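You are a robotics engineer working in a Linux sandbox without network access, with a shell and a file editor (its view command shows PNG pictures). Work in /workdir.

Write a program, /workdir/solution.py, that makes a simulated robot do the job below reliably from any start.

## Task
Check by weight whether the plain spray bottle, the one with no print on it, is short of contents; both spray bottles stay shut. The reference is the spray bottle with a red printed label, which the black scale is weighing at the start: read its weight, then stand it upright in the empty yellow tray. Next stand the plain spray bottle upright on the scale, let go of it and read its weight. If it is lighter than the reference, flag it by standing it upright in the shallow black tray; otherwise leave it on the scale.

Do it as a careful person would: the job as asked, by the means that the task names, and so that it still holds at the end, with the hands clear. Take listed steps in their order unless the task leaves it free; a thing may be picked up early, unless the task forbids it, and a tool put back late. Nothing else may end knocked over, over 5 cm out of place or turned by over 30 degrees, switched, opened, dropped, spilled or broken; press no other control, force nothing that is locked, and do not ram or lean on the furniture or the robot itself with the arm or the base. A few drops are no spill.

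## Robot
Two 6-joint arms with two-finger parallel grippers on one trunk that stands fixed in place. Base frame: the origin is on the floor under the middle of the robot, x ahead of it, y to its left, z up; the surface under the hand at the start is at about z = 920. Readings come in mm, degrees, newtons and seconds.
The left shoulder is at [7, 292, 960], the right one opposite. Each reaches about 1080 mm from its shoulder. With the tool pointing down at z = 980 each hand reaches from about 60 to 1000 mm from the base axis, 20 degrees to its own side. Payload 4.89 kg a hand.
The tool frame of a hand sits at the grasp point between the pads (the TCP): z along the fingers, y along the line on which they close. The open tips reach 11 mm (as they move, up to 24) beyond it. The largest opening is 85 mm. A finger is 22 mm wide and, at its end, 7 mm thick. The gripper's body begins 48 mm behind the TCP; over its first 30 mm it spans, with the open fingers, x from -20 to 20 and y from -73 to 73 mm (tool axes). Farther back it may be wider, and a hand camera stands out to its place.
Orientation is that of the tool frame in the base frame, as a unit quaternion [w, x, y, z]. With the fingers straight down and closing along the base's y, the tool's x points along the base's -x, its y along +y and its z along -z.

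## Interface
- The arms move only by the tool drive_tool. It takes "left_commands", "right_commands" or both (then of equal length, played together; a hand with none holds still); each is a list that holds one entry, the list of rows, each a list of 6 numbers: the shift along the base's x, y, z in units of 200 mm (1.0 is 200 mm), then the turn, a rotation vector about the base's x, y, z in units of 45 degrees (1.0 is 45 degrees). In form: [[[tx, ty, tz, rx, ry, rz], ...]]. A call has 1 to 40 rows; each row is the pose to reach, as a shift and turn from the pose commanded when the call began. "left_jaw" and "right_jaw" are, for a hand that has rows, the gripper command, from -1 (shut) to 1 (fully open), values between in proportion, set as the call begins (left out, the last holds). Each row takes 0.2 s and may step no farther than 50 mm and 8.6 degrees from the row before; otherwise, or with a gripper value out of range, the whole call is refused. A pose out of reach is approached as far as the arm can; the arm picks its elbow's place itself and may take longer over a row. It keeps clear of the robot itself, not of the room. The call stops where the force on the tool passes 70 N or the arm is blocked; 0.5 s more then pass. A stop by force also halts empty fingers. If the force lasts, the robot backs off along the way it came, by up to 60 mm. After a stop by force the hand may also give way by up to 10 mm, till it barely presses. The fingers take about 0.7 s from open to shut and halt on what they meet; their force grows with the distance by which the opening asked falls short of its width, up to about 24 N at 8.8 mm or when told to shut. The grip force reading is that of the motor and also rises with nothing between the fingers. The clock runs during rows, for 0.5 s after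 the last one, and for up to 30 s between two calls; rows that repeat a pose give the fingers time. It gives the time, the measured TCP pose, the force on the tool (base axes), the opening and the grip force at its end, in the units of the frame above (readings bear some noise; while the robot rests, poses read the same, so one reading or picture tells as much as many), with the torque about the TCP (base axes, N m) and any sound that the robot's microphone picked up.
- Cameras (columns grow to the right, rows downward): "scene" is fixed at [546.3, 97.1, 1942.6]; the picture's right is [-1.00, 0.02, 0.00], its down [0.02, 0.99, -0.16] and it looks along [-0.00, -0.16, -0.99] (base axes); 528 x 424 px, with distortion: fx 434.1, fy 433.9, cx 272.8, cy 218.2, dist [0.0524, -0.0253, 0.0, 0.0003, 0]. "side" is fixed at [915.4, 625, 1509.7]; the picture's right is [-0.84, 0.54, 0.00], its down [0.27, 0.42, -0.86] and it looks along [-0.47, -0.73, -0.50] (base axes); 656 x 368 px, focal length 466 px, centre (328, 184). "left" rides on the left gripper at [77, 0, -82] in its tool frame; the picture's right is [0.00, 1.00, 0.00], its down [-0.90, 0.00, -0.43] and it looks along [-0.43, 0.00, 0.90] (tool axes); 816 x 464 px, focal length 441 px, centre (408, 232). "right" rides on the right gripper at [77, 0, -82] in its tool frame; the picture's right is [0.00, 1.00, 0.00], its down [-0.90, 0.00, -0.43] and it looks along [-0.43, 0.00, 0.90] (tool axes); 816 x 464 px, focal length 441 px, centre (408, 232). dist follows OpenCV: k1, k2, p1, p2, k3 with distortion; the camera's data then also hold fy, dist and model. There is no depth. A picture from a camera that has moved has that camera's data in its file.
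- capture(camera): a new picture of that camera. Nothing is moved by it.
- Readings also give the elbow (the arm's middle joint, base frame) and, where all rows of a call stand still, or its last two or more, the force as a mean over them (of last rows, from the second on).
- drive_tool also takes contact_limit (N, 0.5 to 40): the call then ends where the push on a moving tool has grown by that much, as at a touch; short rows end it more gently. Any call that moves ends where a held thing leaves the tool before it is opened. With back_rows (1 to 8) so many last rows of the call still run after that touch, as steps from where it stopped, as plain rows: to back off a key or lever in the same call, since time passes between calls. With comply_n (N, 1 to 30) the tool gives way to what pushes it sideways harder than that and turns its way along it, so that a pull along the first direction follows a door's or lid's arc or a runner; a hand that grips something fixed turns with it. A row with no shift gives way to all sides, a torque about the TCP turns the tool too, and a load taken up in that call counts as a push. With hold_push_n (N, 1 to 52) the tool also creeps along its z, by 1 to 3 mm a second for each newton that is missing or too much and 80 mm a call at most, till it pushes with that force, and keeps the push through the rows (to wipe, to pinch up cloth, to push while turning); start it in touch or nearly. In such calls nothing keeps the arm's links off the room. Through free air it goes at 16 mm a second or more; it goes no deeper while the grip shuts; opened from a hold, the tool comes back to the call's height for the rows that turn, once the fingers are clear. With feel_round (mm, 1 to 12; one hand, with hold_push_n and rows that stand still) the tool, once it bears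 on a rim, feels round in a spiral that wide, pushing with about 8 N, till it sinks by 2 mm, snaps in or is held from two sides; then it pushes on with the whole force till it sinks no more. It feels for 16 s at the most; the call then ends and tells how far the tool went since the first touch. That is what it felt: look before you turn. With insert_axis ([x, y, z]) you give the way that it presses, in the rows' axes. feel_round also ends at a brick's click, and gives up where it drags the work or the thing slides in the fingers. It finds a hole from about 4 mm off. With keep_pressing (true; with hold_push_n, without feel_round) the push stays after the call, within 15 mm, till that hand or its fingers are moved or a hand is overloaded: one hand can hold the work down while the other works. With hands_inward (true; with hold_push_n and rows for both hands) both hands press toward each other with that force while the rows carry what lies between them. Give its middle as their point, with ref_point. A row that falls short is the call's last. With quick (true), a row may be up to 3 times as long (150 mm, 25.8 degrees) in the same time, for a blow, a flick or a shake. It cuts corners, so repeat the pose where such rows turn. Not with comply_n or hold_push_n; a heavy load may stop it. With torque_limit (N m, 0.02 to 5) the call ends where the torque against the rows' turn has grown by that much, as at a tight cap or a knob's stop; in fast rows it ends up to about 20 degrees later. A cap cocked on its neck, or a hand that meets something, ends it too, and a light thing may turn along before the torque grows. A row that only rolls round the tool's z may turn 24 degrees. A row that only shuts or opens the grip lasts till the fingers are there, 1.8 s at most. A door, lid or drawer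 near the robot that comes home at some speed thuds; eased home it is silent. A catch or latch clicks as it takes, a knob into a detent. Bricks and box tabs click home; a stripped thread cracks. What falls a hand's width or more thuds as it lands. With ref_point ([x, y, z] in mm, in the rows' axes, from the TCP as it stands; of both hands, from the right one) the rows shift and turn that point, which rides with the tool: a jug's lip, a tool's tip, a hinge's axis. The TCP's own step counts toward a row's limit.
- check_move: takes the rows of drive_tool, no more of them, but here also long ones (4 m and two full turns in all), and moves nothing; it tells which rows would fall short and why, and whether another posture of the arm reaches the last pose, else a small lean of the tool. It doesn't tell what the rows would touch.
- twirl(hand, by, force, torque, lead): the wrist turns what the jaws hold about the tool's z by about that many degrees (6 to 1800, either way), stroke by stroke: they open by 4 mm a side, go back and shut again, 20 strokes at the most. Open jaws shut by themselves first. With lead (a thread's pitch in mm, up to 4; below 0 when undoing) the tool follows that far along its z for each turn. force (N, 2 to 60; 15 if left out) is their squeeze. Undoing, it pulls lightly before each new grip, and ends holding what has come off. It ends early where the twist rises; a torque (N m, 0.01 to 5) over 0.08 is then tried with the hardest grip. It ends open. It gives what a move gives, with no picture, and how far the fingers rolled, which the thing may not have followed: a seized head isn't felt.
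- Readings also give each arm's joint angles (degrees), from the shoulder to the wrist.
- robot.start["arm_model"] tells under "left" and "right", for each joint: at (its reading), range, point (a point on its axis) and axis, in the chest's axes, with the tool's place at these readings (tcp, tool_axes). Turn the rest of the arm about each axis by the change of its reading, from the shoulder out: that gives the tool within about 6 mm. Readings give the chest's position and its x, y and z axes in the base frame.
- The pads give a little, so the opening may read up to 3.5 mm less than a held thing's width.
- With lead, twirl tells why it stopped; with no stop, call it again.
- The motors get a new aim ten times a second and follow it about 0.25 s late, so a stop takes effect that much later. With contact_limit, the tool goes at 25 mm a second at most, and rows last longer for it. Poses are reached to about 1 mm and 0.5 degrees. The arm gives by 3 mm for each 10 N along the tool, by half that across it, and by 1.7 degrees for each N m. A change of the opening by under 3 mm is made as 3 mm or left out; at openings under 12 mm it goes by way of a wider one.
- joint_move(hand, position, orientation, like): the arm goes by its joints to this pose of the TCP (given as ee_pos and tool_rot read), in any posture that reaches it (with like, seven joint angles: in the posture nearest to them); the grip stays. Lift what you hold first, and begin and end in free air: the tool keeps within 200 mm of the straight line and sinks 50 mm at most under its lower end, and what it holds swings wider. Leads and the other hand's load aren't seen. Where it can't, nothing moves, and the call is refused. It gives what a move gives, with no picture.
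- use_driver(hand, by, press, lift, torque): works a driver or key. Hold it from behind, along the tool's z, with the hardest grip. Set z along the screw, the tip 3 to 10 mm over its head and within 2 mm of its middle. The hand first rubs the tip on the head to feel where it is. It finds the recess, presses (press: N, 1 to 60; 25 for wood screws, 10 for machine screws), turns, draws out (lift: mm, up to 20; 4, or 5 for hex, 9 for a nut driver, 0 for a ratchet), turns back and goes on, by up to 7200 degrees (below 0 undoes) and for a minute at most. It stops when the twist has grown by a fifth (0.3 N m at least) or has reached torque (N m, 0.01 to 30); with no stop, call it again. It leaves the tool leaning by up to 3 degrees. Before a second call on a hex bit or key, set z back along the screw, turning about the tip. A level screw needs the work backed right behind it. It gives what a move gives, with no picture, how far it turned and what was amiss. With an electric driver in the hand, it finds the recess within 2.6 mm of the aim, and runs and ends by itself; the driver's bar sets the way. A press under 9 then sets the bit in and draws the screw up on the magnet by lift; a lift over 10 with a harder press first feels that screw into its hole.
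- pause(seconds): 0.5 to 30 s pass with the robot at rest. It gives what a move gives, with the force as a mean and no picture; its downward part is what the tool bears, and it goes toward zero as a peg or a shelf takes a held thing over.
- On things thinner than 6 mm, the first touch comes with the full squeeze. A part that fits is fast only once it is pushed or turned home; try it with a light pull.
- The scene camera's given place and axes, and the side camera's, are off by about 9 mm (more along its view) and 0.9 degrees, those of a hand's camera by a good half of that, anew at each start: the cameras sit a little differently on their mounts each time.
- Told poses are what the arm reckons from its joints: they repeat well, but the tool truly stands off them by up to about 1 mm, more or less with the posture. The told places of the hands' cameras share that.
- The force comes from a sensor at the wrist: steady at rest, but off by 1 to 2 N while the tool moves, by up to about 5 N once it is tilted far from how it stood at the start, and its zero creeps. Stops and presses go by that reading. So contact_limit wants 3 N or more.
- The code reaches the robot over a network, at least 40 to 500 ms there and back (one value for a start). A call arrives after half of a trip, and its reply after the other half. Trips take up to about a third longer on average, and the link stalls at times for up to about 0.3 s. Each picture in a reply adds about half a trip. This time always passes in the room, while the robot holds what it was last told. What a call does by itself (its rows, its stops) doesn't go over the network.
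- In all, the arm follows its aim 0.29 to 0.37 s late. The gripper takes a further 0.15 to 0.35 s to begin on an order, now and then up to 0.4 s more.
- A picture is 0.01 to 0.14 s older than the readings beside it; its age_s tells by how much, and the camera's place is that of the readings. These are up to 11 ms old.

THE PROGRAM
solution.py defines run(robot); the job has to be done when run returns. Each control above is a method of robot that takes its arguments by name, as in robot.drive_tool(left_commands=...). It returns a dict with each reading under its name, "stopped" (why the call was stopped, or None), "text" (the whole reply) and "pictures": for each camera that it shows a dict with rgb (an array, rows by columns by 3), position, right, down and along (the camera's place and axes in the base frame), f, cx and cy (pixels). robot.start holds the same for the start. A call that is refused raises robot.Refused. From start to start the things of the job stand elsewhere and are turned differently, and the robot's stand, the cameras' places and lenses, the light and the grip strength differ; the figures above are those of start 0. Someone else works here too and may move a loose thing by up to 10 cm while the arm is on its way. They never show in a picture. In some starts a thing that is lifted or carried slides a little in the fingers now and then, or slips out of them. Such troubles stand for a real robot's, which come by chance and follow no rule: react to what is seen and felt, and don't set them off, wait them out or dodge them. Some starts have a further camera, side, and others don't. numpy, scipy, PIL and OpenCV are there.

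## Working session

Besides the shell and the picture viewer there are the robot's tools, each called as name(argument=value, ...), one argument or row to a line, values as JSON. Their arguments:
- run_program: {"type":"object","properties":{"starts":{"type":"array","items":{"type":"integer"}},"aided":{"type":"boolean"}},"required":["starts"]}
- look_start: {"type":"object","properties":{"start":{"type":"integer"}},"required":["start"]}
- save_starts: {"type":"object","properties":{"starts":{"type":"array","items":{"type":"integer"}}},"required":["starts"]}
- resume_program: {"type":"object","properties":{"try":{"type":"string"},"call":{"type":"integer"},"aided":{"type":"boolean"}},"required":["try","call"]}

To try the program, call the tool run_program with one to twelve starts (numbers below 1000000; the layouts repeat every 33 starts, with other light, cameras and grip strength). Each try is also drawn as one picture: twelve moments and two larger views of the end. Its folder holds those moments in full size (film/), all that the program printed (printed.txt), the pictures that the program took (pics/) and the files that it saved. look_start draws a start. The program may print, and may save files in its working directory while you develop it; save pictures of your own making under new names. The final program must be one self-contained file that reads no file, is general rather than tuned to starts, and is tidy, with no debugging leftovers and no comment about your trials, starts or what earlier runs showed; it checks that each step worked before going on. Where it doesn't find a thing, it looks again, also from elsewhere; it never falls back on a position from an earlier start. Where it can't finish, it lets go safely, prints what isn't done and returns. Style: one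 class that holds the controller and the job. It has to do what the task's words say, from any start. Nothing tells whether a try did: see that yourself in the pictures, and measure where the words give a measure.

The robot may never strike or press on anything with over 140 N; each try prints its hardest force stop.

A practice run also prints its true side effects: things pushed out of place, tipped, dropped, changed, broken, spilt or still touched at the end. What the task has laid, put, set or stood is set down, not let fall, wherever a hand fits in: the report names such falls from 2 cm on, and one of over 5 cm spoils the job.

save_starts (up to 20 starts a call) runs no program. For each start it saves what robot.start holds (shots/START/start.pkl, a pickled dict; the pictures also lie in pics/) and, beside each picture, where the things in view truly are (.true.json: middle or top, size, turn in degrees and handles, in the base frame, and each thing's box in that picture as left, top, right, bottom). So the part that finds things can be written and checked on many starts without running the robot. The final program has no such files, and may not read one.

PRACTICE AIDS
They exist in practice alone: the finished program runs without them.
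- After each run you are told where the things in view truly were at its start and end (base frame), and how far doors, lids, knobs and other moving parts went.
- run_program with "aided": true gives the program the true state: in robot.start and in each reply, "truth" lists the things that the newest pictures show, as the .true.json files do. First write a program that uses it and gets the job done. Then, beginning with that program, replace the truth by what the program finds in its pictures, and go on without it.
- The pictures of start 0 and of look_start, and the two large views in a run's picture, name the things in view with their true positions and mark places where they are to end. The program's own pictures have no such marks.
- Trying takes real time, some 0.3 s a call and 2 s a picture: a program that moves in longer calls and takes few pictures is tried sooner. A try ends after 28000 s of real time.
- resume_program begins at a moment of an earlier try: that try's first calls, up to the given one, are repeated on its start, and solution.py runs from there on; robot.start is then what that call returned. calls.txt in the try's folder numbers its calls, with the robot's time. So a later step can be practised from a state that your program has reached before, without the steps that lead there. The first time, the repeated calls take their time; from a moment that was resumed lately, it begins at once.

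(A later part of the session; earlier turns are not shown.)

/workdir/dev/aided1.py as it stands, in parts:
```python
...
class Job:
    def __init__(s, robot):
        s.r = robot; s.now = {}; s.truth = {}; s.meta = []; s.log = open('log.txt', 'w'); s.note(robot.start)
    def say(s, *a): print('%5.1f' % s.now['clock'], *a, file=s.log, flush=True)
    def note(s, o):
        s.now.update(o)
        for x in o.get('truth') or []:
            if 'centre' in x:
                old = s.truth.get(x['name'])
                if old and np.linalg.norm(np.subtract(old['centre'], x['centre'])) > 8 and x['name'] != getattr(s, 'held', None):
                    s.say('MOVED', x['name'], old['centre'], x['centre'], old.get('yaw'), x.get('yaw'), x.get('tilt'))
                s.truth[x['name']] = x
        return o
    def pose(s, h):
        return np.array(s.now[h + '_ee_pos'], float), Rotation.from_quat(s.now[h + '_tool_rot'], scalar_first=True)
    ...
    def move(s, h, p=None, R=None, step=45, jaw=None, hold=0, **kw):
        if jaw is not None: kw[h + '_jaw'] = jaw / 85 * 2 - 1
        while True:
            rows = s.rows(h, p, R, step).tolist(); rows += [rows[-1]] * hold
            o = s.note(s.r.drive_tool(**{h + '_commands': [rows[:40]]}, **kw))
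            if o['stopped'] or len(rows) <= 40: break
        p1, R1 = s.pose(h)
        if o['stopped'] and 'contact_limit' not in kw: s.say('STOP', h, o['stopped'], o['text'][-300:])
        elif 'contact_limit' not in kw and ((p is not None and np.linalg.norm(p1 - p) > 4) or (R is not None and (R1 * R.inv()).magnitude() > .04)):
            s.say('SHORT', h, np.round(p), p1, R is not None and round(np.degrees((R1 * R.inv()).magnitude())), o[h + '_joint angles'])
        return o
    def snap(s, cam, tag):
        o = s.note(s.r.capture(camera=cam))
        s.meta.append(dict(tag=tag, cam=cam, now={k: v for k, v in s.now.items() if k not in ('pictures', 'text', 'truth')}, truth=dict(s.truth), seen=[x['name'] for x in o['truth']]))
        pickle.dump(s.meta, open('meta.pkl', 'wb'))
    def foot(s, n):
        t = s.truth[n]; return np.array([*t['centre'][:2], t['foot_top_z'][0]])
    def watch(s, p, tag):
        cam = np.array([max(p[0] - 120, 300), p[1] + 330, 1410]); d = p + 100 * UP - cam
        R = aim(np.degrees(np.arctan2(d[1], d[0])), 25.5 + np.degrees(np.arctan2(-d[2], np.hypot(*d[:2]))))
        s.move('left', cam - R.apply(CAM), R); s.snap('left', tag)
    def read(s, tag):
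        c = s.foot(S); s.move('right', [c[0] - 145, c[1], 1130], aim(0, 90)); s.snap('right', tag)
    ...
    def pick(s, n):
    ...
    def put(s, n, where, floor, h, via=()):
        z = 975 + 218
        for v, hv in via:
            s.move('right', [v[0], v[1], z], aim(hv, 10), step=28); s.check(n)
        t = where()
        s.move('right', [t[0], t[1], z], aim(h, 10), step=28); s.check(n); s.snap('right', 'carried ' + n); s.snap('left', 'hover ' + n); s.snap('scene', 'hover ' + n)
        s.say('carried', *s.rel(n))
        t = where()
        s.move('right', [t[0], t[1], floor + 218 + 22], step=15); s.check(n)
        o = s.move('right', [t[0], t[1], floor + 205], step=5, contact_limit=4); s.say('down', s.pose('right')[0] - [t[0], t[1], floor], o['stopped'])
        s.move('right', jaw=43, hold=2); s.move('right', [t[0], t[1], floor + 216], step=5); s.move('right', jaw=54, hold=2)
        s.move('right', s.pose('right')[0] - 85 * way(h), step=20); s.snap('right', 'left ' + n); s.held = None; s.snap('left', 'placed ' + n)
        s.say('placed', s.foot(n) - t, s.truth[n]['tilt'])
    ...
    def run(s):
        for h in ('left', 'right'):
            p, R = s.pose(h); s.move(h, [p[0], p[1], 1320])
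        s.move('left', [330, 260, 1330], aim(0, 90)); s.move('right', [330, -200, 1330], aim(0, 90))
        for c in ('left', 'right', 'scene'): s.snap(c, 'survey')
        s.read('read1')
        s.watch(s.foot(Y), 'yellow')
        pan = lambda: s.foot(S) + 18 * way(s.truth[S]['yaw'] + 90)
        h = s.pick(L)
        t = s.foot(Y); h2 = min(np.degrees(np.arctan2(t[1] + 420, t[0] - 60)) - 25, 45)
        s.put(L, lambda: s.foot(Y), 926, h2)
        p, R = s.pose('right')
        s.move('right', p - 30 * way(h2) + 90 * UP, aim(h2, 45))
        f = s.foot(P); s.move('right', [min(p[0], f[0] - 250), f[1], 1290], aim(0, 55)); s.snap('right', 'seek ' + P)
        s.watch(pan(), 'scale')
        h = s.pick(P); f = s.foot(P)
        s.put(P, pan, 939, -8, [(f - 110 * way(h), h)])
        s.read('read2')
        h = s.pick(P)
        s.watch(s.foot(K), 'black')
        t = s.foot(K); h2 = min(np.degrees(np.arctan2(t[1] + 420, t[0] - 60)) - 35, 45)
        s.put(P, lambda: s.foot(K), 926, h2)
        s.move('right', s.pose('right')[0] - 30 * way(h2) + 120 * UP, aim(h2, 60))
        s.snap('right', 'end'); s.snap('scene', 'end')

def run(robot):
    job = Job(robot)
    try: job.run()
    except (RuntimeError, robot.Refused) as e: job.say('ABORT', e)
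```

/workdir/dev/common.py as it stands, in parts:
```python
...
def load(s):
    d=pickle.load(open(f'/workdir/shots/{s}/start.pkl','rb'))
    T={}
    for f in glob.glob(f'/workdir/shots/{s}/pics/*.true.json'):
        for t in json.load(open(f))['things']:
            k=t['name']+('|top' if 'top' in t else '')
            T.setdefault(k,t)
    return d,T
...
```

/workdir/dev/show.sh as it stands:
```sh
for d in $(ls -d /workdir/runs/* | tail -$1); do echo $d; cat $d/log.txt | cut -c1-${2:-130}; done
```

```bash
cd /workdir; sh dev/show.sh 6 260
```

```text
/workdir/runs/009_start1
  0.0 MOVED silicone mat [616.0, -234.0, 921.0] [618.0, 253.0, 921.0] None None None
  1.6 MOVED silicone mat [618.0, 253.0, 921.0] [616.0, -234.0, 921.0] None None None
  1.6 MOVED spray head [608.0, -153.0, 1083.0] [836.0, 38.0, 1068.0] -92.0 -98.0 0
  3.1 MOVED spray head [836.0, 38.0, 1068.0] [608.0, -153.0, 1083.0] -98.0 -92.0 1
  3.1 MOVED spray head [608.0, -153.0, 1083.0] [836.0, 38.0, 1068.0] -92.0 -98.0 0
  3.1 MOVED silicone mat [616.0, -234.0, 921.0] [618.0, 253.0, 921.0] None None None
  4.8 MOVED spray head [836.0, 38.0, 1068.0] [608.0, -153.0, 1083.0] -98.0 -92.0 1
  4.8 MOVED spray head [608.0, -153.0, 1083.0] [836.0, 38.0, 1068.0] -92.0 -98.0 0
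  4.8 MOVED silicone mat [618.0, 253.0, 921.0] [616.0, -234.0, 921.0] None None None
  6.7 MOVED spray head [836.0, 38.0, 1068.0] [608.0, -153.0, 1083.0] -98.0 -92.0 1
  9.8 MOVED spray head [608.0, -153.0, 1083.0] [836.0, 38.0, 1068.0] -92.0 -98.0 0
 12.8 MOVED spray head [836.0, 38.0, 1068.0] [608.0, -153.0, 1083.0] -98.0 -92.0 1
 12.8 MOVED spray head [608.0, -153.0, 1083.0] [836.0, 38.0, 1068.0] -92.0 -98.0 0
 12.8 MOVED spray head [836.0, 38.0, 1068.0] [608.0, -153.0, 1083.0] -98.0 -92.0 1
 12.8 MOVED spray head [608.0, -153.0, 1083.0] [836.0, 38.0, 1068.0] -92.0 -98.0 0
 15.2 MOVED spray head [836.0, 38.0, 1068.0] [608.0, -153.0, 1083.0] -98.0 -92.0 1
 15.2 MOVED spray head [608.0, -153.0, 1083.0] [836.0, 38.0, 1068.0] -92.0 -98.0 0
 15.2 MOVED spray head [836.0, 38.0, 1068.0] [608.0, -153.0, 1083.0] -98.0 -92.0 1
 15.2 MOVED spray head [608.0, -153.0, 1083.0] [836.0, 38.0, 1068.0] -92.0 -98.0 0
 15.2 MOVED spray head [836.0, 38.0, 1068.0] [608.0, -153.0, 1083.0] -98.0 -92.0 1
 15.2 MOVED spray head [608.0, -153.0, 1083.0] [836.0, 38.0, 1068.0] -92.0 -98.0 0
 17.9 MOVED spray head [836.0, 38.0, 1068.0] [608.0, -153.0, 1083.0] -98.0 -92.0 1
 17.9 MOVED spray head [608.0, -153.0, 1083.0] [836.0, 38.0, 1068.0] -92.0 -98.0 0
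 19.7 MOVED spray head [836.0, 38.0, 1068.0] [608.0, -153.0, 1083.0] -98.0 -92.0 1
 19.7 MOVED spray head [608.0, -153.0, 1083.0] [836.0, 38.0, 1068.0] -92.0 -98.0 0
 19.7 MOVED spray head [836.0, 38.0, 1068.0] [608.0, -153.0, 1083.0] -98.0 -92.0 1
 19.7 MOVED spray head [608.0, -153.0, 1083.0] [836.0, 38.0, 1068.0] -92.0 -98.0 0
 21.3 MOVED spray head [836.0, 38.0, 1068.0] [608.0, -153.0, 1083.0] -98.0 -92.0 1
 21.3 MOVED spray head [608.0, -153.0, 1083.0] [836.0, 38.0, 1068.0] -92.0 -98.0 0
 21.3 MOVED spray head [836.0, 38.0, 1068.0] [608.0, -153.0, 1083.0] -98.0 -92.0 1
 21.3 MOVED spray head [608.0, -153.0, 1083.0] [836.0, 38.0, 1068.0] -92.0 -98.0 0
 23.9 MOVED spray head [836.0, 38.0, 1068.0] [608.0, -154.0, 1083.0] -98.0 -92.0 1
 23.9 MOVED spray head [608.0, -154.0, 1083.0] [836.0, 38.0, 1068.0] -92.0 -98.0 0
 23.9 MOVED spray head [836.0, 38.0, 1068.0] [608.0, -154.0, 1083.0] -98.0 -92.0 1
 23.9 MOVED spray head [608.0, -154.0, 1083.0] [836.0, 38.0, 1068.0] -92.0 -98.0 0
 26.2 MOVED spray head [836.0, 38.0, 1068.0] [609.0, -154.0, 1120.0] -98.0 -92.0 1
 26.2 MOVED labelled spray bottle trigger [609.0, -131.0, 1184.0] [609.0, -131.0, 1221.0] None None None
 26.2 MOVED spray head [609.0, -154.0, 1120.0] [836.0, 38.0, 1068.0] -92.0 -98.0 0
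 26.2 MOVED spray head [836.0, 38.0, 1068.0] [609.0, -154.0, 1120.0] -98.0 -92.0 1
 26.2 MOVED spray head [609.0, -154.0, 1120.0] [836.0, 38.0, 1068.0] -92.0 -98.0 0
 26.2 lift labelled spray bottle [   1.   -1. -106.] 1 32.5 -6.5
 30.8 MOVED spray head [836.0, 38.0, 1068.0] [580.0, 309.0, 1120.0] -98.0 -53.0 1
 30.8 MOVED labelled spray bottle trigger [609.0, -131.0, 1221.0] [566.0, 327.0, 1221.0] None None None
 30.8 MOVED silicone mat [616.0, -234.0, 921.0] [618.0, 253.0, 921.0] None None None
 30.8 MOVED spray head [580.0, 309.0, 1120.0] [836.0, 38.0, 1068.0] -53.0 -98.0 0
 30.8 MOVED spray head [836.0, 38.0, 1068.0] [580.0, 308.0, 1120.0] -98.0 -53.0 1
 30.8 MOVED spray head [580.0, 308.0, 1120.0] [836.0, 38.0, 1068.0] -53.0 -98.0 0
 30.8 MOVED spray head [836.0, 38.0, 1068.0] [580.0, 308.0, 1121.0] -98.0 -53.0 1
 30.8 MOVED spray head [580.0, 308.0, 1121.0] [836.0, 38.0, 1068.0] -53.0 -98.0 0
 30.8 MOVED spray head [836.0, 38.0, 1068.0] [581.0, 308.0, 1120.0] -98.0 -53.0 1
 30.8 MOVED spray head [581.0, 308.0, 1120.0] [836.0, 38.0, 1068.0] -53.0 -98.0 0
 30.8 carried [   1.   -1. -106.] 1 32.5 -5.9
 33.1 MOVED spray head [836.0, 38.0, 1068.0] [581.0, 309.0, 1094.0] -98.0 -53.0 1
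 33.1 MOVED labelled spray bottle trigger [567.0, 327.0, 1221.0] [567.0, 327.0, 1195.0] None None None
 33.1 MOVED spray head [581.0, 309.0, 1094.0] [836.0, 38.0, 1068.0] -53.0 -98.0 0
 35.3 MOVED spray head [836.0, 38.0, 1068.0] [581.0, 308.0, 1071.0] -98.0 -53.0 1
 35.3 MOVED labelled spray bottle trigger [567.0, 327.0, 1195.0] [567.0, 327.0, 1172.0] None None None
 35.3 MOVED spray head [581.0, 308.0, 1071.0] [836.0, 38.0, 1068.0] -53.0 -98.0 0
 35.3 down [ 4.000e-01 -1.000e-01  2.179e+02] stopped in row 8 (right hand): the force on the tool changed by as much as was asked; the commanded pose now lies on the row's line, as far along as the tool got
 37.2 MOVED spray head [836.0, 38.0, 1068.0] [582.0, 308.0, 1071.0] -98.0 -53.0 0
 37.2 MOVED spray head [582.0, 308.0, 1071.0] [836.0, 38.0, 1068.0] -53.0 -98.0 0
 38.3 MOVED spray head [836.0, 38.0, 1068.0] [582.0, 308.0, 1071.0] -98.0 -53.0 0
 38.3 MOVED spray head [582.0, 308.0, 1071.0] [836.0, 38.0, 1068.0] -53.0 -98.0 0
 40.2 MOVED spray head [836.0, 38.0, 1068.0] [582.0, 308.0, 1071.0] -98.0 -53.0 0
 40.2 MOVED spray head [582.0, 308.0, 1071.0] [836.0, 38.0, 1068.0] -53.0 -98.0 0
 42.0 MOVED spray head [836.0, 38.0, 1068.0] [582.0, 308.0, 1071.0] -98.0 -53.0 0
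 42.0 MOVED spray head [582.0, 308.0, 1071.0] [836.0, 38.0, 1068.0] -53.0 -98.0 0
 42.0 MOVED spray head [836.0, 38.0, 1068.0] [582.0, 308.0, 1071.0] -98.0 -53.0 0
 42.0 MOVED spray head [582.0, 308.0, 1071.0] [836.0, 38.0, 1068.0] -53.0 -98.0 0
 42.0 MOVED spray head [836.0, 38.0, 1068.0] [582.0, 308.0, 1071.0] -98.0 -53.0 0
 42.0 MOVED spray head [582.0, 308.0, 1071.0] [836.0, 38.0, 1068.0] -53.0 -98.0 0
 42.0 placed [ 2. -2.  4.] 0
 44.7 MOVED spray head [836.0, 38.0, 1068.0] [582.0, 308.0, 1071.0] -98.0 -53.0 0
 44.7 MOVED spray head [582.0, 308.0, 1071.0] [836.0, 38.0, 1068.0] -53.0 -98.0 0
 46.8 MOVED spray head [836.0, 38.0, 1068.0] [582.0, 308.0, 1071.0] -98.0 -53.0 0
 46.8 MOVED spray head [582.0, 308.0, 1071.0] [836.0, 38.0, 1068.0] -53.0 -98.0 0
 46.8 MOVED spray head [836.0, 38.0, 1068.0] [582.0, 308.0, 1071.0] -98.0 -53.0 0
 46.8 MOVED spray head [582.0, 308.0, 1071.0] [836.0, 38.0, 1068.0] -53.0 -98.0 0
 50.4 MOVED spray head [836.0, 38.0, 1068.0] [582.0, 308.0, 1071.0] -98.0 -53.0 0
 50.4 MOVED spray head [582.0, 308.0, 1071.0] [836.0, 38.0, 1068.0] -53.0 -98.0 0
 50.4 MOVED silicone mat [618.0, 253.0, 921.0] [616.0, -234.0, 921.0] None None None
 50.4 SHORT left [ 521.   59. 1354.] [ 516.7   76.2 1358. ] 4 [17.9, 8.8, 0.0, 51.3, 69.1, 77.3, -54.6]
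 50.4 MOVED spray head [836.0, 38.0, 1068.0] [582.0, 308.0, 1071.0] -98.0 -53.0 0
 50.4 MOVED spray head [582.0, 308.0, 1071.0] [836.0, 38.0, 1068.0] -53.0 -98.0 0
 51.8 MOVED spray head [836.0, 38.0, 1068.0] [582.0, 308.0, 1071.0] -98.0 -53.0 0
 51.8 MOVED spray head [582.0, 308.0, 1071.0] [836.0, 38.0, 1068.0] -53.0 -98.0 0
 51.8 STOP right stopped in row 2 (right hand): the force on the tool passed its limit at 72 N (the readings are from after the stop) (hand on the other arm); the commanded pose is now the measured one t axes: [[1.0, 0.0002, -0.0007], [-0.0002, 1.0, -0.001], [
stops so far: 1, the hardest at 72 N
stopped in row 2 (right hand): the force on the tool passed its limit at 72 N (the readings are from after the stop) (hand on the other arm); the commanded pose is now the measured one
 51.8 MOVED spray head [836.0, 38.0, 1068.0] [582.0, 308.0, 1071.0] -98.0 -53.0 0
 51.8 MOVED spray head [582.0, 308.0, 1071.0] [836.0, 38.0, 1068.0] -53.0 -98.0 0
 51.8 MOVED spray head [836.0, 38.0, 1068.0] [582.0, 308.0, 1071.0] -98.0 -53.0 0
 51.8 MOVED spray head [582.0, 308.0, 1071.0] [836.0, 38.0, 1068.0] -53.0 -98.0 0
 54.0 MOVED spray head [836.0, 38.0, 1068.0] [582.0, 308.0, 1071.0] -98.0 -53.0 0
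 54.0 MOVED silicone mat [616.0, -234.0, 921.0] [618.0, 253.0, 921.0] None None None
 54.0 SHORT right [ 751.   39. 1157.] [ 596.4   11.6 1252.6] 34 [37.0, 10.8, 0.0, 83.8, 136.3, 117.5, 31.4]
 54.0 MOVED spray head [582.0, 308.0, 1071.0] [836.0, 38.0, 1068.0] -53.0 -98.0 0
 54.0 MOVED spray head [836.0, 38.0, 1068.0] [582.0, 308.0, 1071.0] -98.0 -53.0 0
 55.4 MOVED spray head [582.0, 308.0, 1071.0] [836.0, 38.0, 1068.0] -53.0 -98.0 0
 55.4 MOVED spray head [836.0, 38.0, 1068.0] [582.0, 308.0, 1071.0] -98.0 -53.0 0
 55.4 SHORT right [ 795.   27. 1142.] [ 596.3   11.8 1252.5] 34 [37.0, 10.8, 0.0, 83.8, 136.3, 117.4, 31.4]
 55.4 MOVED spray head [582.0, 308.0, 1071.0] [836.0, 38.0, 1068.0] -53.0 -98.0 0
 55.4 MOVED spray head [836.0, 38.0, 1068.0] [582.0, 308.0, 1071.0] -98.0 -53.0 0
 56.8 MOVED spray head [582.0, 308.0, 1071.0] [836.0, 38.0, 1068.0] -53.0 -98.0 0
 56.8 MOVED spray head [836.0, 38.0, 1068.0] [582.0, 308.0, 1071.0] -98.0 -53.0 0
 56.8 SHORT right [ 833.   16. 1142.] [ 596.3   11.8 1252.5] 34 [37.0, 10.8, 0.0, 83.8, 136.4, 117.4, 31.4]
 56.8 MOVED spray head [582.0, 308.0, 1071.0] [836.0, 38.0, 1068.0] -53.0 -98.0 0
 56.8 MOVED spray head [836.0, 38.0, 1068.0] [582.0, 308.0, 1071.0] -98.0 -53.0 0
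 59.4 MOVED spray head [582.0, 308.0, 1071.0] [836.0, 38.0, 1068.0] -53.0 -98.0 0
 59.4 MOVED spray head [836.0, 38.0, 1068.0] [582.0, 308.0, 1071.0] -98.0 -53.0 0
 59.4 MOVED spray head [582.0, 308.0, 1071.0] [836.0, 38.0, 1068.0] -53.0 -98.0 0
 59.4 MOVED spray head [836.0, 38.0, 1068.0] [582.0, 308.0, 1071.0] -98.0 -53.0 0
 60.8 MOVED spray head [582.0, 308.0, 1071.0] [836.0, 38.0, 1068.0] -53.0 -98.0 0
 60.8 MOVED spray head [836.0, 38.0, 1068.0] [582.0, 308.0, 1071.0] -98.0 -53.0 0
 60.8 SHORT right [ 833.   16. 1193.] [ 596.3   11.8 1252.6] False [36.9, 10.8, 0.0, 83.7, 136.2, 117.4, 31.2]
 60.8 MOVED spray head [582.0, 308.0, 1071.0] [836.0, 38.0, 1068.0] -53.0 -98.0 0
 60.8 MOVED spray head [836.0, 38.0, 1068.0] [582.0, 308.0, 1071.0] -98.0 -53.0 0
 60.8 lift plain spray bottle [ 237.    4. -219.] 0 0.0 -0.2
 62.2 MOVED spray head [582.0, 308.0, 1071.0] [836.0, 38.0, 1068.0] -53.0 -98.0 0
 62.2 MOVED spray head [836.0, 38.0, 1068.0] [582.0, 308.0, 1071.0] -98.0 -53.0 0
 62.2 SHORT right [ 727.   46. 1193.] [ 596.3   11.8 1252.6] 34 [36.9, 10.8, 0.0, 83.7, 136.2, 117.4, 31.2]
 62.2 MOVED spray head [582.0, 308.0, 1071.0] [836.0, 38.0, 1068.0] -53.0 -98.0 0
 62.2 MOVED spray head [836.0, 38.0, 1068.0] [582.0, 308.0, 1071.0] -98.0 -53.0 0
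 62.2 MOVED spray head [582.0, 308.0, 1071.0] [836.0, 38.0, 1068.0] -53.0 -98.0 0
 62.2 MOVED spray head [836.0, 38.0, 1068.0] [582.0, 308.0, 1071.0] -98.0 -53.0 0
 62.2 LOST {'name': 'plain spray bottle', 'centre': [833.0, 16.0, 1034.0], 'size': [85.0, 81.0, 220.0], 'yaw': -98.0, 'tilt': 0, 'foot_top_z': [924.0, 1144.0]} 0.0
 62.2 ABORT lost
/workdir/runs/009_start17
  0.0 MOVED silicone mat [568.0, 253.0, 921.0] [566.0, -234.0, 921.0] None None None
  1.4 MOVED spray head [557.0, -151.0, 1083.0] [786.0, 38.0, 1068.0] -91.0 -98.0 0
  2.7 MOVED spray head [786.0, 38.0, 1068.0] [557.0, -151.0, 1083.0] -98.0 -91.0 1
  2.7 MOVED spray head [557.0, -151.0, 1083.0] [786.0, 38.0, 1068.0] -91.0 -98.0 0
  2.7 MOVED silicone mat [566.0, -234.0, 921.0] [568.0, 253.0, 921.0] None None None
  4.3 MOVED spray head [786.0, 38.0, 1068.0] [557.0, -151.0, 1083.0] -98.0 -91.0 1
  4.3 MOVED silicone mat [568.0, 253.0, 921.0] [566.0, -234.0, 921.0] None None None
  4.3 MOVED spray head [557.0, -151.0, 1083.0] [786.0, 38.0, 1068.0] -91.0 -98.0 0
  5.8 MOVED spray head [786.0, 38.0, 1068.0] [557.0, -151.0, 1083.0] -98.0 -91.0 1
  8.4 MOVED spray head [557.0, -151.0, 1083.0] [786.0, 38.0, 1068.0] -91.0 -98.0 0
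 11.2 MOVED spray head [786.0, 38.0, 1068.0] [557.0, -151.0, 1083.0] -98.0 -91.0 1
 11.2 MOVED spray head [557.0, -151.0, 1083.0] [786.0, 38.0, 1068.0] -91.0 -98.0 0
 11.2 MOVED spray head [786.0, 38.0, 1068.0] [557.0, -151.0, 1083.0] -98.0 -91.0 1
 11.2 MOVED spray head [557.0, -151.0, 1083.0] [786.0, 38.0, 1068.0] -91.0 -98.0 0
 13.5 MOVED spray head [786.0, 38.0, 1068.0] [557.0, -151.0, 1083.0] -98.0 -91.0 1
 13.5 MOVED spray head [557.0, -151.0, 1083.0] [786.0, 38.0, 1068.0] -91.0 -98.0 0
 13.5 MOVED spray head [786.0, 38.0, 1068.0] [557.0, -151.0, 1083.0] -98.0 -91.0 1
 13.5 MOVED spray head [557.0, -151.0, 1083.0] [786.0, 38.0, 1068.0] -91.0 -98.0 0
 13.5 MOVED spray head [786.0, 38.0, 1068.0] [557.0, -151.0, 1083.0] -98.0 -91.0 1
 13.5 MOVED spray head [557.0, -151.0, 1083.0] [786.0, 38.0, 1068.0] -91.0 -98.0 0
 15.8 MOVED spray head [786.0, 38.0, 1068.0] [557.0, -151.0, 1083.0] -98.0 -91.0 1
 15.8 MOVED spray head [557.0, -151.0, 1083.0] [786.0, 38.0, 1068.0] -91.0 -98.0 0
 15.8 MOVED spray head [786.0, 38.0, 1068.0] [557.0, -151.0, 1083.0] -98.0 -91.0 1
 15.8 MOVED spray head [557.0, -151.0, 1083.0] [786.0, 38.0, 1068.0] -91.0 -98.0 0
 17.4 MOVED spray head [786.0, 38.0, 1068.0] [557.0, -151.0, 1083.0] -98.0 -91.0 1
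 17.4 MOVED spray head [557.0, -151.0, 1083.0] [786.0, 38.0, 1068.0] -91.0 -98.0 0
 17.4 MOVED spray head [786.0, 38.0, 1068.0] [557.0, -151.0, 1083.0] -98.0 -91.0 1
 17.4 MOVED spray head [557.0, -151.0, 1083.0] [786.0, 38.0, 1068.0] -91.0 -98.0 0
 18.9 MOVED spray head [786.0, 38.0, 1068.0] [557.0, -151.0, 1083.0] -98.0 -91.0 1
 18.9 MOVED spray head [557.0, -151.0, 1083.0] [786.0, 38.0, 1068.0] -91.0 -98.0 0
 18.9 MOVED spray head [786.0, 38.0, 1068.0] [557.0, -151.0, 1083.0] -98.0 -91.0 1
 18.9 MOVED spray head [557.0, -151.0, 1083.0] [786.0, 38.0, 1068.0] -91.0 -98.0 0
 21.3 MOVED spray head [786.0, 38.0, 1068.0] [557.0, -152.0, 1083.0] -98.0 -91.0 1
 21.3 MOVED spray head [557.0, -152.0, 1083.0] [786.0, 38.0, 1068.0] -91.0 -98.0 0
 21.3 MOVED spray head [786.0, 38.0, 1068.0] [557.0, -152.0, 1083.0] -98.0 -91.0 1
 21.3 MOVED spray head [557.0, -152.0, 1083.0] [786.0, 38.0, 1068.0] -91.0 -98.0 0
 23.4 MOVED spray head [786.0, 38.0, 1068.0] [558.0, -153.0, 1121.0] -98.0 -91.0 1
 23.4 MOVED labelled spray bottle trigger [558.0, -129.0, 1184.0] [558.0, -130.0, 1221.0] None None None
 23.4 MOVED spray head [558.0, -153.0, 1121.0] [786.0, 38.0, 1068.0] -91.0 -98.0 0
 23.4 MOVED spray head [786.0, 38.0, 1068.0] [558.0, -153.0, 1121.0] -98.0 -91.0 1
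 23.4 MOVED spray head [558.0, -153.0, 1121.0] [786.0, 38.0, 1068.0] -91.0 -98.0 0
 23.4 lift labelled spray bottle [  -0.   -2. -106.] 1 32.7 -5.9
 28.2 MOVED spray head [786.0, 38.0, 1068.0] [473.0, 342.0, 1120.0] -98.0 -47.0 0
 28.2 MOVED labelled spray bottle trigger [558.0, -130.0, 1221.0] [458.0, 359.0, 1221.0] None None None
 28.2 MOVED silicone mat [566.0, -234.0, 921.0] [568.0, 253.0, 921.0] None None None
 28.2 MOVED spray head [473.0, 342.0, 1120.0] [786.0, 38.0, 1068.0] -47.0 -98.0 0
 28.2 MOVED spray head [786.0, 38.0, 1068.0] [474.0, 342.0, 1120.0] -98.0 -47.0 0
 28.2 MOVED spray head [474.0, 342.0, 1120.0] [786.0, 38.0, 1068.0] -47.0 -98.0 0
< truncated lines 178-603 >
...ED spray head [686.0, -62.0, 1068.0] [394.0, 264.0, 1071.0] -98.0 -44.0 0
 53.0 SHORT right [ 645.  -73. 1142.] [ 377.1  -79.8 1274.8] 42 [43.4, -17.9, 0.0, 102.5, 118.3, 115.6, 37.1]
 53.0 MOVED spray head [394.0, 264.0, 1071.0] [686.0, -62.0, 1068.0] -44.0 -98.0 0
 53.0 MOVED spray head [686.0, -62.0, 1068.0] [394.0, 264.0, 1071.0] -98.0 -44.0 0
 54.3 MOVED spray head [394.0, 264.0, 1071.0] [686.0, -62.0, 1068.0] -44.0 -98.0 0
 54.3 MOVED spray head [686.0, -62.0, 1068.0] [394.0, 264.0, 1071.0] -98.0 -44.0 0
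 54.3 SHORT right [ 683.  -84. 1142.] [ 377.1  -79.8 1274.8] 42 [43.4, -17.8, 0.0, 102.5, 118.3, 115.6, 37.1]
 54.3 MOVED spray head [394.0, 264.0, 1071.0] [686.0, -62.0, 1068.0] -44.0 -98.0 0
 54.3 MOVED spray head [686.0, -62.0, 1068.0] [394.0, 264.0, 1071.0] -98.0 -44.0 0
 57.3 MOVED spray head [394.0, 264.0, 1071.0] [686.0, -62.0, 1068.0] -44.0 -98.0 0
 57.3 MOVED spray head [686.0, -62.0, 1068.0] [394.0, 264.0, 1071.0] -98.0 -44.0 0
 57.3 MOVED spray head [394.0, 264.0, 1071.0] [686.0, -62.0, 1068.0] -44.0 -98.0 0
 57.3 MOVED spray head [686.0, -62.0, 1068.0] [394.0, 264.0, 1071.0] -98.0 -44.0 0
 58.6 MOVED spray head [394.0, 264.0, 1071.0] [686.0, -62.0, 1068.0] -44.0 -98.0 0
 58.6 MOVED spray head [686.0, -62.0, 1068.0] [394.0, 264.0, 1071.0] -98.0 -44.0 0
 58.6 SHORT right [ 683.  -84. 1193.] [ 377.7  -79.2 1274.5] False [43.5, -17.8, 0.0, 102.6, 118.6, 115.8, 37.1]
 58.6 MOVED spray head [394.0, 264.0, 1071.0] [686.0, -62.0, 1068.0] -44.0 -98.0 0
 58.6 MOVED spray head [686.0, -62.0, 1068.0] [394.0, 264.0, 1071.0] -98.0 -44.0 0
 58.6 lift plain spray bottle [ 305.   -5. -240.] 0 0.0 -4.5
 60.0 MOVED spray head [394.0, 264.0, 1071.0] [686.0, -62.0, 1068.0] -44.0 -98.0 0
 60.0 MOVED spray head [686.0, -62.0, 1068.0] [394.0, 264.0, 1071.0] -98.0 -44.0 0
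 60.0 SHORT right [ 577.  -54. 1193.] [ 377.7  -79.2 1274.5] 42 [43.5, -17.8, 0.0, 102.6, 118.6, 115.8, 37.1]
 60.0 MOVED spray head [394.0, 264.0, 1071.0] [686.0, -62.0, 1068.0] -44.0 -98.0 0
 60.0 MOVED spray head [686.0, -62.0, 1068.0] [394.0, 264.0, 1071.0] -98.0 -44.0 0
 60.0 MOVED spray head [394.0, 264.0, 1071.0] [686.0, -62.0, 1068.0] -44.0 -98.0 0
 60.0 MOVED spray head [686.0, -62.0, 1068.0] [394.0, 264.0, 1071.0] -98.0 -44.0 0
 60.0 LOST {'name': 'plain spray bottle', 'centre': [683.0, -84.0, 1034.0], 'size': [85.0, 81.0, 220.0], 'yaw': -98.0, 'tilt': 0, 'foot_top_z': [924.0, 1144.0]} 0.0
 60.0 ABORT lost
/workdir/runs/009_start32
  0.0 MOVED silicone mat [518.0, 103.0, 921.0] [516.0, -384.0, 921.0] None None None
  2.4 MOVED spray head [508.0, -304.0, 1083.0] [736.0, -112.0, 1068.0] -90.0 -98.0 0
  2.4 MOVED silicone mat [516.0, -384.0, 921.0] [518.0, 103.0, 921.0] None None None
  4.2 MOVED spray head [736.0, -112.0, 1068.0] [508.0, -304.0, 1083.0] -98.0 -90.0 1
  4.2 MOVED silicone mat [518.0, 103.0, 921.0] [516.0, -384.0, 921.0] None None None
  4.2 MOVED spray head [508.0, -304.0, 1083.0] [736.0, -112.0, 1068.0] -90.0 -98.0 0
  6.0 MOVED spray head [736.0, -112.0, 1068.0] [508.0, -304.0, 1083.0] -98.0 -90.0 1
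  6.0 MOVED spray head [508.0, -304.0, 1083.0] [736.0, -112.0, 1068.0] -90.0 -98.0 0
  6.0 MOVED spray head [736.0, -112.0, 1068.0] [508.0, -304.0, 1083.0] -98.0 -90.0 1
  6.0 MOVED spray head [508.0, -304.0, 1083.0] [736.0, -112.0, 1068.0] -90.0 -98.0 0
  6.0 MOVED spray head [736.0, -112.0, 1068.0] [508.0, -304.0, 1083.0] -98.0 -90.0 1
  6.0 MOVED spray head [508.0, -304.0, 1083.0] [736.0, -112.0, 1068.0] -90.0 -98.0 0
  6.0 MOVED spray head [736.0, -112.0, 1068.0] [508.0, -304.0, 1083.0] -98.0 -90.0 1
  6.0 MOVED spray head [508.0, -304.0, 1083.0] [736.0, -112.0, 1068.0] -90.0 -98.0 0
  8.9 MOVED spray head [736.0, -112.0, 1068.0] [508.0, -304.0, 1083.0] -98.0 -90.0 1
  8.9 MOVED spray head [508.0, -304.0, 1083.0] [736.0, -112.0, 1068.0] -90.0 -98.0 0
  8.9 MOVED spray head [736.0, -112.0, 1068.0] [508.0, -304.0, 1083.0] -98.0 -90.0 1
  8.9 MOVED spray head [508.0, -304.0, 1083.0] [736.0, -112.0, 1068.0] -90.0 -98.0 0
 11.8 MOVED spray head [736.0, -112.0, 1068.0] [508.0, -304.0, 1083.0] -98.0 -90.0 1
 11.8 MOVED spray head [508.0, -304.0, 1083.0] [736.0, -112.0, 1068.0] -90.0 -98.0 0
 11.8 MOVED spray head [736.0, -112.0, 1068.0] [508.0, -304.0, 1083.0] -98.0 -90.0 1
 11.8 MOVED spray head [508.0, -304.0, 1083.0] [736.0, -112.0, 1068.0] -90.0 -98.0 0
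 14.1 MOVED spray head [736.0, -112.0, 1068.0] [508.0, -304.0, 1083.0] -98.0 -90.0 1
 14.1 MOVED spray head [508.0, -304.0, 1083.0] [736.0, -112.0, 1068.0] -90.0 -98.0 0
 14.1 MOVED spray head [736.0, -112.0, 1068.0] [508.0, -304.0, 1083.0] -98.0 -90.0 1
 14.1 MOVED spray head [508.0, -304.0, 1083.0] [736.0, -112.0, 1068.0] -90.0 -98.0 0
 14.1 MOVED spray head [736.0, -112.0, 1068.0] [508.0, -304.0, 1083.0] -98.0 -90.0 1
 14.1 MOVED spray head [508.0, -304.0, 1083.0] [736.0, -112.0, 1068.0] -90.0 -98.0 0
 16.6 MOVED spray head [736.0, -112.0, 1068.0] [508.0, -304.0, 1083.0] -98.0 -90.0 1
 16.6 MOVED spray head [508.0, -304.0, 1083.0] [736.0, -112.0, 1068.0] -90.0 -98.0 0
 18.2 MOVED spray head [736.0, -112.0, 1068.0] [508.0, -304.0, 1083.0] -98.0 -90.0 1
 18.2 MOVED spray head [508.0, -304.0, 1083.0] [736.0, -112.0, 1068.0] -90.0 -98.0 0
 18.2 MOVED spray head [736.0, -112.0, 1068.0] [508.0, -304.0, 1083.0] -98.0 -90.0 1
 18.2 MOVED spray head [508.0, -304.0, 1083.0] [736.0, -112.0, 1068.0] -90.0 -98.0 0
 19.9 MOVED spray head [736.0, -112.0, 1068.0] [508.0, -304.0, 1083.0] -98.0 -90.0 1
 19.9 MOVED spray head [508.0, -304.0, 1083.0] [736.0, -112.0, 1068.0] -90.0 -98.0 0
 19.9 MOVED spray head [736.0, -112.0, 1068.0] [508.0, -304.0, 1083.0] -98.0 -90.0 1
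 19.9 MOVED spray head [508.0, -304.0, 1083.0] [736.0, -112.0, 1068.0] -90.0 -98.0 0
 22.6 MOVED spray head [736.0, -112.0, 1068.0] [508.0, -306.0, 1083.0] -98.0 -90.0 1
 22.6 MOVED spray head [508.0, -306.0, 1083.0] [736.0, -112.0, 1068.0] -90.0 -98.0 0
 22.6 MOVED spray head [736.0, -112.0, 1068.0] [508.0, -306.0, 1083.0] -98.0 -90.0 1
 22.6 MOVED spray head [508.0, -306.0, 1083.0] [736.0, -112.0, 1068.0] -90.0 -98.0 0
 24.7 MOVED spray head [736.0, -112.0, 1068.0] [508.0, -306.0, 1120.0] -98.0 -90.0 0
 24.7 MOVED labelled spray bottle trigger [508.0, -283.0, 1184.0] [508.0, -283.0, 1221.0] None None None
 24.7 MOVED spray head [508.0, -306.0, 1120.0] [736.0, -112.0, 1068.0] -90.0 -98.0 0
 24.7 MOVED spray head [736.0, -112.0, 1068.0] [509.0, -306.0, 1120.0] -98.0 -90.0 0
 24.7 MOVED spray head [509.0, -306.0, 1120.0] [736.0, -112.0, 1068.0] -90.0 -98.0 0
 24.7 lift labelled spray bottle [   1.   -0. -107.] 0 32.8 -5.5
 29.4 MOVED spray head [736.0, -112.0, 1068.0] [484.0, 190.0, 1120.0] -98.0 -53.0 0
 29.4 MOVED labelled spray bottle trigger [508.0, -283.0, 1221.0] [470.0, 208.0, 1221.0] None None None
 29.4 MOVED silicone mat [516.0, -384.0, 921.0] [518.0, 103.0, 921.0] None None None
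 29.4 MOVED spray head [484.0, 190.0, 1120.0] [736.0, -112.0, 1068.0] -53.0 -98.0 0
 29.4 MOVED spray head [736.0, -112.0, 1068.0] [484.0, 190.0, 1120.0] -98.0 -53.0 0
 29.4 MOVED spray head [484.0, 190.0, 1120.0] [736.0, -112.0, 1068.0] -53.0 -98.0 0
 29.4 MOVED spray head [736.0, -112.0, 1068.0] [484.0, 190.0, 1120.0] -98.0 -53.0 0
 29.4 MOVED spray head [484.0, 190.0, 1120.0] [736.0, -112.0, 1068.0] -53.0 -98.0 0
 29.4 MOVED spray head [736.0, -112.0, 1068.0] [484.0, 190.0, 1120.0] -98.0 -53.0 0
 29.4 MOVED spray head [484.0, 190.0, 1120.0] [736.0, -112.0, 1068.0] -53.0 -98.0 0
 29.4 carried [   2.   -0. -107.] 0 32.5 -5.4
 31.5 MOVED spray head [736.0, -112.0, 1068.0] [485.0, 189.0, 1093.0] -98.0 -53.0 0
 31.5 MOVED labelled spray bottle trigger [470.0, 208.0, 1221.0] [471.0, 207.0, 1194.0] None None None
 31.5 MOVED spray head [485.0, 189.0, 1093.0] [736.0, -112.0, 1068.0] -53.0 -98.0 0
 33.6 MOVED spray head [736.0, -112.0, 1068.0] [485.0, 190.0, 1071.0] -98.0 -53.0 0
 33.6 MOVED labelled spray bottle trigger [471.0, 207.0, 1194.0] [471.0, 208.0, 1172.0] None None None
 33.6 MOVED spray head [485.0, 190.0, 1071.0] [736.0, -112.0, 1068.0] -53.0 -98.0 0
 33.6 down [6.000e-01 1.000e-01 2.178e+02] stopped in row 7 (right hand): the force on the tool changed by as much as was asked; the commanded pose now lies on the row's line, as far along as the tool got
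 35.4 MOVED spray head [736.0, -112.0, 1068.0] [485.0, 190.0, 1071.0] -98.0 -53.0 0
 35.4 MOVED spray head [485.0, 190.0, 1071.0] [736.0, -112.0, 1068.0] -53.0 -98.0 0
 36.5 MOVED spray head [736.0, -112.0, 1068.0] [485.0, 190.0, 1071.0] -98.0 -53.0 0
 36.5 MOVED spray head [485.0, 190.0, 1071.0] [736.0, -112.0, 1068.0] -53.0 -98.0 0
 38.4 MOVED spray head [736.0, -112.0, 1068.0] [485.0, 190.0, 1071.0] -98.0 -53.0 0
 38.4 MOVED spray head [485.0, 190.0, 1071.0] [736.0, -112.0, 1068.0] -53.0 -98.0 0
 40.2 MOVED spray head [736.0, -112.0, 1068.0] [485.0, 190.0, 1071.0] -98.0 -53.0 0
 40.2 MOVED spray head [485.0, 190.0, 1071.0] [736.0, -112.0, 1068.0] -53.0 -98.0 0
 40.2 MOVED spray head [736.0, -112.0, 1068.0] [485.0, 190.0, 1071.0] -98.0 -53.0 0
 40.2 MOVED spray head [485.0, 190.0, 1071.0] [736.0, -112.0, 1068.0] -53.0 -98.0 0
 40.2 MOVED spray head [736.0, -112.0, 1068.0] [485.0, 190.0, 1071.0] -98.0 -53.0 0
 40.2 MOVED spray head [485.0, 190.0, 1071.0] [736.0, -112.0, 1068.0] -53.0 -98.0 0
 40.2 placed [2. 0. 3.] 0
 42.5 MOVED spray head [736.0, -112.0, 1068.0] [485.0, 190.0, 1071.0] -98.0 -53.0 0
 42.5 MOVED spray head [485.0, 190.0, 1071.0] [736.0, -112.0, 1068.0] -53.0 -98.0 0
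 44.5 MOVED spray head [736.0, -112.0, 1068.0] [485.0, 190.0, 1071.0] -98.0 -53.0 0
 44.5 MOVED spray head [485.0, 190.0, 1071.0] [736.0, -112.0, 1068.0] -53.0 -98.0 0
 44.5 MOVED spray head [736.0, -112.0, 1068.0] [485.0, 190.0, 1071.0] -98.0 -53.0 0
 44.5 MOVED spray head [485.0, 190.0, 1071.0] [736.0, -112.0, 1068.0] -53.0 -98.0 0
 48.2 MOVED spray head [736.0, -112.0, 1068.0] [485.0, 190.0, 1071.0] -98.0 -53.0 0
 48.2 MOVED spray head [485.0, 190.0, 1071.0] [736.0, -112.0, 1068.0] -53.0 -98.0 0
 48.2 MOVED silicone mat [518.0, 103.0, 921.0] [516.0, -384.0, 921.0] None None None
 48.2 STOP left stopped in row 12 (left hand): the force on the tool passed its limit at 78 N (the readings are from after the stop) (hand on the other arm); the commanded pose is now the measured one axes: [[1.0, -0.0001, -0.0002], [0.0001, 1.0, 0.0003], [0.0
stops so far: 1, the hardest at 78 N
stopped in row 12 (left hand): the force on the tool passed its limit at 78 N (the readings are from after the stop) (hand on the other arm); the commanded pose is now the measured one
 48.2 MOVED spray head [736.0, -112.0, 1068.0] [485.0, 190.0, 1071.0] -98.0 -53.0 0
 48.2 MOVED spray head [485.0, 190.0, 1071.0] [736.0, -112.0, 1068.0] -53.0 -98.0 0
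 49.8 MOVED spray head [736.0, -112.0, 1068.0] [485.0, 190.0, 1071.0] -98.0 -53.0 0
 49.8 MOVED silicone mat [516.0, -384.0, 921.0] [518.0, 103.0, 921.0] None None None
 49.8 SHORT right [ 598.  -95. 1202.] [ 484.  -130.3 1262. ] 13 [28.0, -12.5, 0.0, 99.3, 120.6, 108.6, 27.8]
 49.8 MOVED spray head [485.0, 190.0, 1071.0] [736.0, -112.0, 1068.0] -53.0 -98.0 0
 49.8 MOVED spray head [736.0, -112.0, 1068.0] [485.0, 190.0, 1071.0] -98.0 -53.0 0
 49.8 MOVED spray head [485.0, 190.0, 1071.0] [736.0, -112.0, 1068.0] -53.0 -98.0 0
 49.8 MOVED spray head [736.0, -112.0, 1068.0] [485.0, 190.0, 1071.0] -98.0 -53.0 0
 51.4 MOVED spray head [485.0, 190.0, 1071.0] [736.0, -112.0, 1068.0] -53.0 -98.0 0
 51.4 MOVED spray head [736.0, -112.0, 1068.0] [485.0, 190.0, 1071.0] -98.0 -53.0 0
 51.4 SHORT right [ 651. -111. 1157.] [ 484.  -130.4 1262. ] 43 [28.0, -12.5, 0.0, 99.3, 120.7, 108.6, 27.8]
 51.4 MOVED spray head [485.0, 190.0, 1071.0] [736.0, -112.0, 1068.0] -53.0 -98.0 0
 51.4 MOVED spray head [736.0, -112.0, 1068.0] [485.0, 190.0, 1071.0] -98.0 -53.0 0
 52.7 MOVED spray head [485.0, 190.0, 1071.0] [736.0, -112.0, 1068.0] -53.0 -98.0 0
 52.7 MOVED spray head [736.0, -112.0, 1068.0] [485.0, 190.0, 1071.0] -98.0 -53.0 0
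 52.7 SHORT right [ 695. -123. 1142.] [ 484.6 -129.9 1261.2] 43 [28.0, -12.3, 0.0, 99.3, 120.8, 108.7, 27.8]
 52.7 MOVED spray head [485.0, 190.0, 1071.0] [736.0, -112.0, 1068.0] -53.0 -98.0 0
 52.7 MOVED spray head [736.0, -112.0, 1068.0] [485.0, 190.0, 1071.0] -98.0 -53.0 0
 54.0 MOVED spray head [485.0, 190.0, 1071.0] [736.0, -112.0, 1068.0] -53.0 -98.0 0
 54.0 MOVED spray head [736.0, -112.0, 1068.0] [485.0, 190.0, 1071.0] -98.0 -53.0 0
 54.0 SHORT right [ 733. -134. 1142.] [ 486. -130. 1261.] 43 [28.1, -12.4, 0.0, 99.8, 121.8, 109.1, 27.6]
 54.0 MOVED spray head [485.0, 190.0, 1071.0] [736.0, -112.0, 1068.0] -53.0 -98.0 0
 54.0 MOVED spray head [736.0, -112.0, 1068.0] [485.0, 190.0, 1071.0] -98.0 -53.0 0
 56.5 MOVED spray head [485.0, 190.0, 1071.0] [736.0, -112.0, 1068.0] -53.0 -98.0 0
 56.5 MOVED spray head [736.0, -112.0, 1068.0] [485.0, 190.0, 1071.0] -98.0 -53.0 0
 56.5 MOVED spray head [485.0, 190.0, 1071.0] [736.0, -112.0, 1068.0] -53.0 -98.0 0
 56.5 MOVED spray head [736.0, -112.0, 1068.0] [485.0, 190.0, 1071.0] -98.0 -53.0 0
 58.5 MOVED spray head [485.0, 190.0, 1071.0] [736.0, -112.0, 1068.0] -53.0 -98.0 0
 58.5 MOVED spray head [736.0, -112.0, 1068.0] [485.0, 190.0, 1071.0] -98.0 -53.0 0
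 58.5 MOVED silicone mat [518.0, 103.0, 921.0] [516.0, -384.0, 921.0] None None None
 58.5 SHORT right [ 733. -134. 1193.] [ 527.7 -131.2 1249. ] False [25.3, -8.2, 0.0, 98.3, 125.3, 107.4, 25.1]
 58.5 MOVED spray head [485.0, 190.0, 1071.0] [736.0, -112.0, 1068.0] -53.0 -98.0 0
 58.5 MOVED spray head [736.0, -112.0, 1068.0] [485.0, 190.0, 1071.0] -98.0 -53.0 0
 58.5 MOVED silicone mat [516.0, -384.0, 921.0] [518.0, 103.0, 921.0] None None None
 58.5 MOVED silicone mat [518.0, 103.0, 921.0] [516.0, -384.0, 921.0] None None None
 58.5 lift plain spray bottle [ 205.   -3. -215.] 0 0.0 0.0
 59.8 MOVED spray head [485.0, 190.0, 1071.0] [736.0, -112.0, 1068.0] -53.0 -98.0 0
 59.8 MOVED spray head [736.0, -112.0, 1068.0] [485.0, 190.0, 1071.0] -98.0 -53.0 0
 59.8 MOVED silicone mat [516.0, -384.0, 921.0] [518.0, 103.0, 921.0] None None None
 59.8 MOVED silicone mat [518.0, 103.0, 921.0] [516.0, -384.0, 921.0] None None None
 59.8 SHORT right [ 627. -104. 1193.] [ 531.6 -129.9 1248. ] 41 [25.8, -7.7, 0.0, 98.8, 127.3, 108.8, 25.5]
 59.8 MOVED spray head [485.0, 190.0, 1071.0] [736.0, -112.0, 1068.0] -53.0 -98.0 0
 59.8 MOVED spray head [736.0, -112.0, 1068.0] [485.0, 190.0, 1071.0] -98.0 -53.0 0
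 59.8 MOVED silicone mat [516.0, -384.0, 921.0] [518.0, 103.0, 921.0] None None None
 59.8 MOVED silicone mat [518.0, 103.0, 921.0] [516.0, -384.0, 921.0] None None None
 59.8 MOVED spray head [485.0, 190.0, 1071.0] [736.0, -112.0, 1068.0] -53.0 -98.0 0
 59.8 MOVED spray head [736.0, -112.0, 1068.0] [485.0, 190.0, 1071.0] -98.0 -53.0 0
 59.8 MOVED silicone mat [516.0, -384.0, 921.0] [518.0, 103.0, 921.0] None None None
 59.8 MOVED silicone mat [518.0, 103.0, 921.0] [516.0, -384.0, 921.0] None None None
 59.8 LOST {'name': 'plain spray bottle', 'centre': [733.0, -134.0, 1034.0], 'size': [85.0, 81.0, 220.0], 'yaw': -98.0, 'tilt': 0, 'foot_top_z': [924.0, 1144.0]} 0.0
 59.8 ABORT lost
```

```bash
cd /workdir; cat > dev/show.sh <<'EOF'
for d in $(ls -d /workdir/runs/* | tail -$1); do basename $d; cat $d/log.txt | cut -c1-${2:-130} | head -${3:-25}; done
EOF
python - <<'EOF'
import re
s=open('solution.py').read()
s=s.replace("if 'centre' in x:","if 'centre' in x and x['name'] in (L, P, Y, K, S):")
s=s.replace("        s.watch(pan(), 'scale')\n","")
s=s.replace("s.snap('left', 'hover ' + n);","s.watch(t, 'hover ' + n);")
s=s.replace("""        s.read('read2')
        h = s.pick(P)
        s.watch(s.foot(K), 'black')
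""","""        s.watch(s.foot(K), 'black')
        s.read('read2')
        h = s.pick(P)
""")
s=s.replace("p[1] + 330, 1410","p[1] + 360, 1430")
s=s.replace("s.say('down', s.pose('right')[0] - [t[0], t[1], floor], o['stopped'])","s.say('down', (s.pose('right')[0] - [t[0], t[1], floor]).round(1), bool(o['stopped']))")
s=s.replace("o['stopped'], o['text'][-300:])","o['stopped'])")
s=s.replace("        s.now.update(o)\n","        s.now.update(o); s.track.append([o.get('left_joint angles'), o.get('right_joint angles'), o.get('clock')])\n").replace("s.meta = [];","s.meta = []; s.track = [];")
s=s.replace("job.say('ABORT', e)","job.say('ABORT', e)\n    pickle.dump(job.track, open('track.pkl', 'wb'))")
s=s.replace("""        elif 'contact_limit' not in kw and""","""        if 'contact_limit' not in kw and""").replace("o[h + '_joint angles'])\n","o[h + '_joint angles'])\n            if np.linalg.norm(p1 - p) > 25: raise RuntimeError('short')\n")
open('solution.py','w').write(s)
EOF
cp solution.py dev/aided1.py
cd dev; python -c "
from common import *
d,T=load(0); print(d['arm_model']['right'])"; for s in 27 28 32; do grep -v MOVED ../runs/009_start$s/log.txt | head -5 | cut -c1-150; done
```

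```text
{'at': [0.77, -7.03, 0.0, 82.26, 75.21, 90.02, 0.6], 'range': [[-170.0, 170.0], [-95.0, 112.0], [0.0, 0.0], [2.0, 164.0], [-66.0, 273.0], [-170.0, 170.0], [-175.0, 175.0]], 'point': [[60.0, -420.0, 0.0], [58.1, -282.0, 0.0], [58.1, -282.0, 0.0], [7.9, -413.7, 421.8], [386.9, -408.6, 521.7], [385.2, -281.6, 521.7], [485.2, -280.3, 421.7]], 'axis': [[0.0, 0.0, 1.0], [-0.0135, 0.9999, 0.0], [0.0, 0.0, 0.0], [-0.0135, 0.9999, 0.0], [0.0135, -0.9999, 0.0], [-0.9999, -0.0135, 0.0003], [-0.0003, -0.0003, -1.0]], 'slides': [False, False, False, False, False, False, False], 'tcp': [485.1, -280.3, 279.7], 'tool_axes': [[-1.0, -0.003, 0.0003], [-0.003, 1.0, -0.0003], [-0.0003, -0.0003, -1.0]]}
 23.9 lift labelled spray bottle [   0.   -1. -106.] 0 32.9 -6.8
 27.9 carried [   2.   -0. -106.] 0 32.4 -5.2
 32.1 down [ -0.3   0.3 217.5] stopped in row 8 (right hand): the force on the tool changed by as much as was asked; the commanded pose now lies on th
 38.3 placed [2. 0. 4.] 0
 45.6 SHORT left [ 371.   60. 1354.] [ 368.9   64.2 1354.5] 1 [26.2, -7.8, 0.0, 69.6, 73.6, 78.4, -43.9]
 24.8 lift labelled spray bottle [  -0.   -1. -107.] 0 32.3 -6.0
 29.9 carried [   0.   -1. -107.] 0 32.3 -7.0
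 34.1 down [-1.000e-01 -5.000e-01  2.176e+02] stopped in row 8 (right hand): the force on the tool changed by as much as was asked; the commanded pose
 40.5 placed [1. 0. 4.] 0
 50.2 SHORT right [ 548.  -45. 1202.] [ 376.7  -79.4 1275.4] 16 [43.4, -17.8, 0.0, 102.4, 118.3, 115.6, 37.1]
 24.7 lift labelled spray bottle [   1.   -0. -107.] 0 32.8 -5.5
 29.4 carried [   2.   -0. -107.] 0 32.5 -5.4
 33.6 down [6.000e-01 1.000e-01 2.178e+02] stopped in row 7 (right hand): the force on the tool changed by as much as was asked; the commanded pose no
 40.2 placed [2. 0. 3.] 0
 48.2 STOP left stopped in row 12 (left hand): the force on the tool passed its limit at 78 N (the readings are from after the stop) (hand on the othe
```

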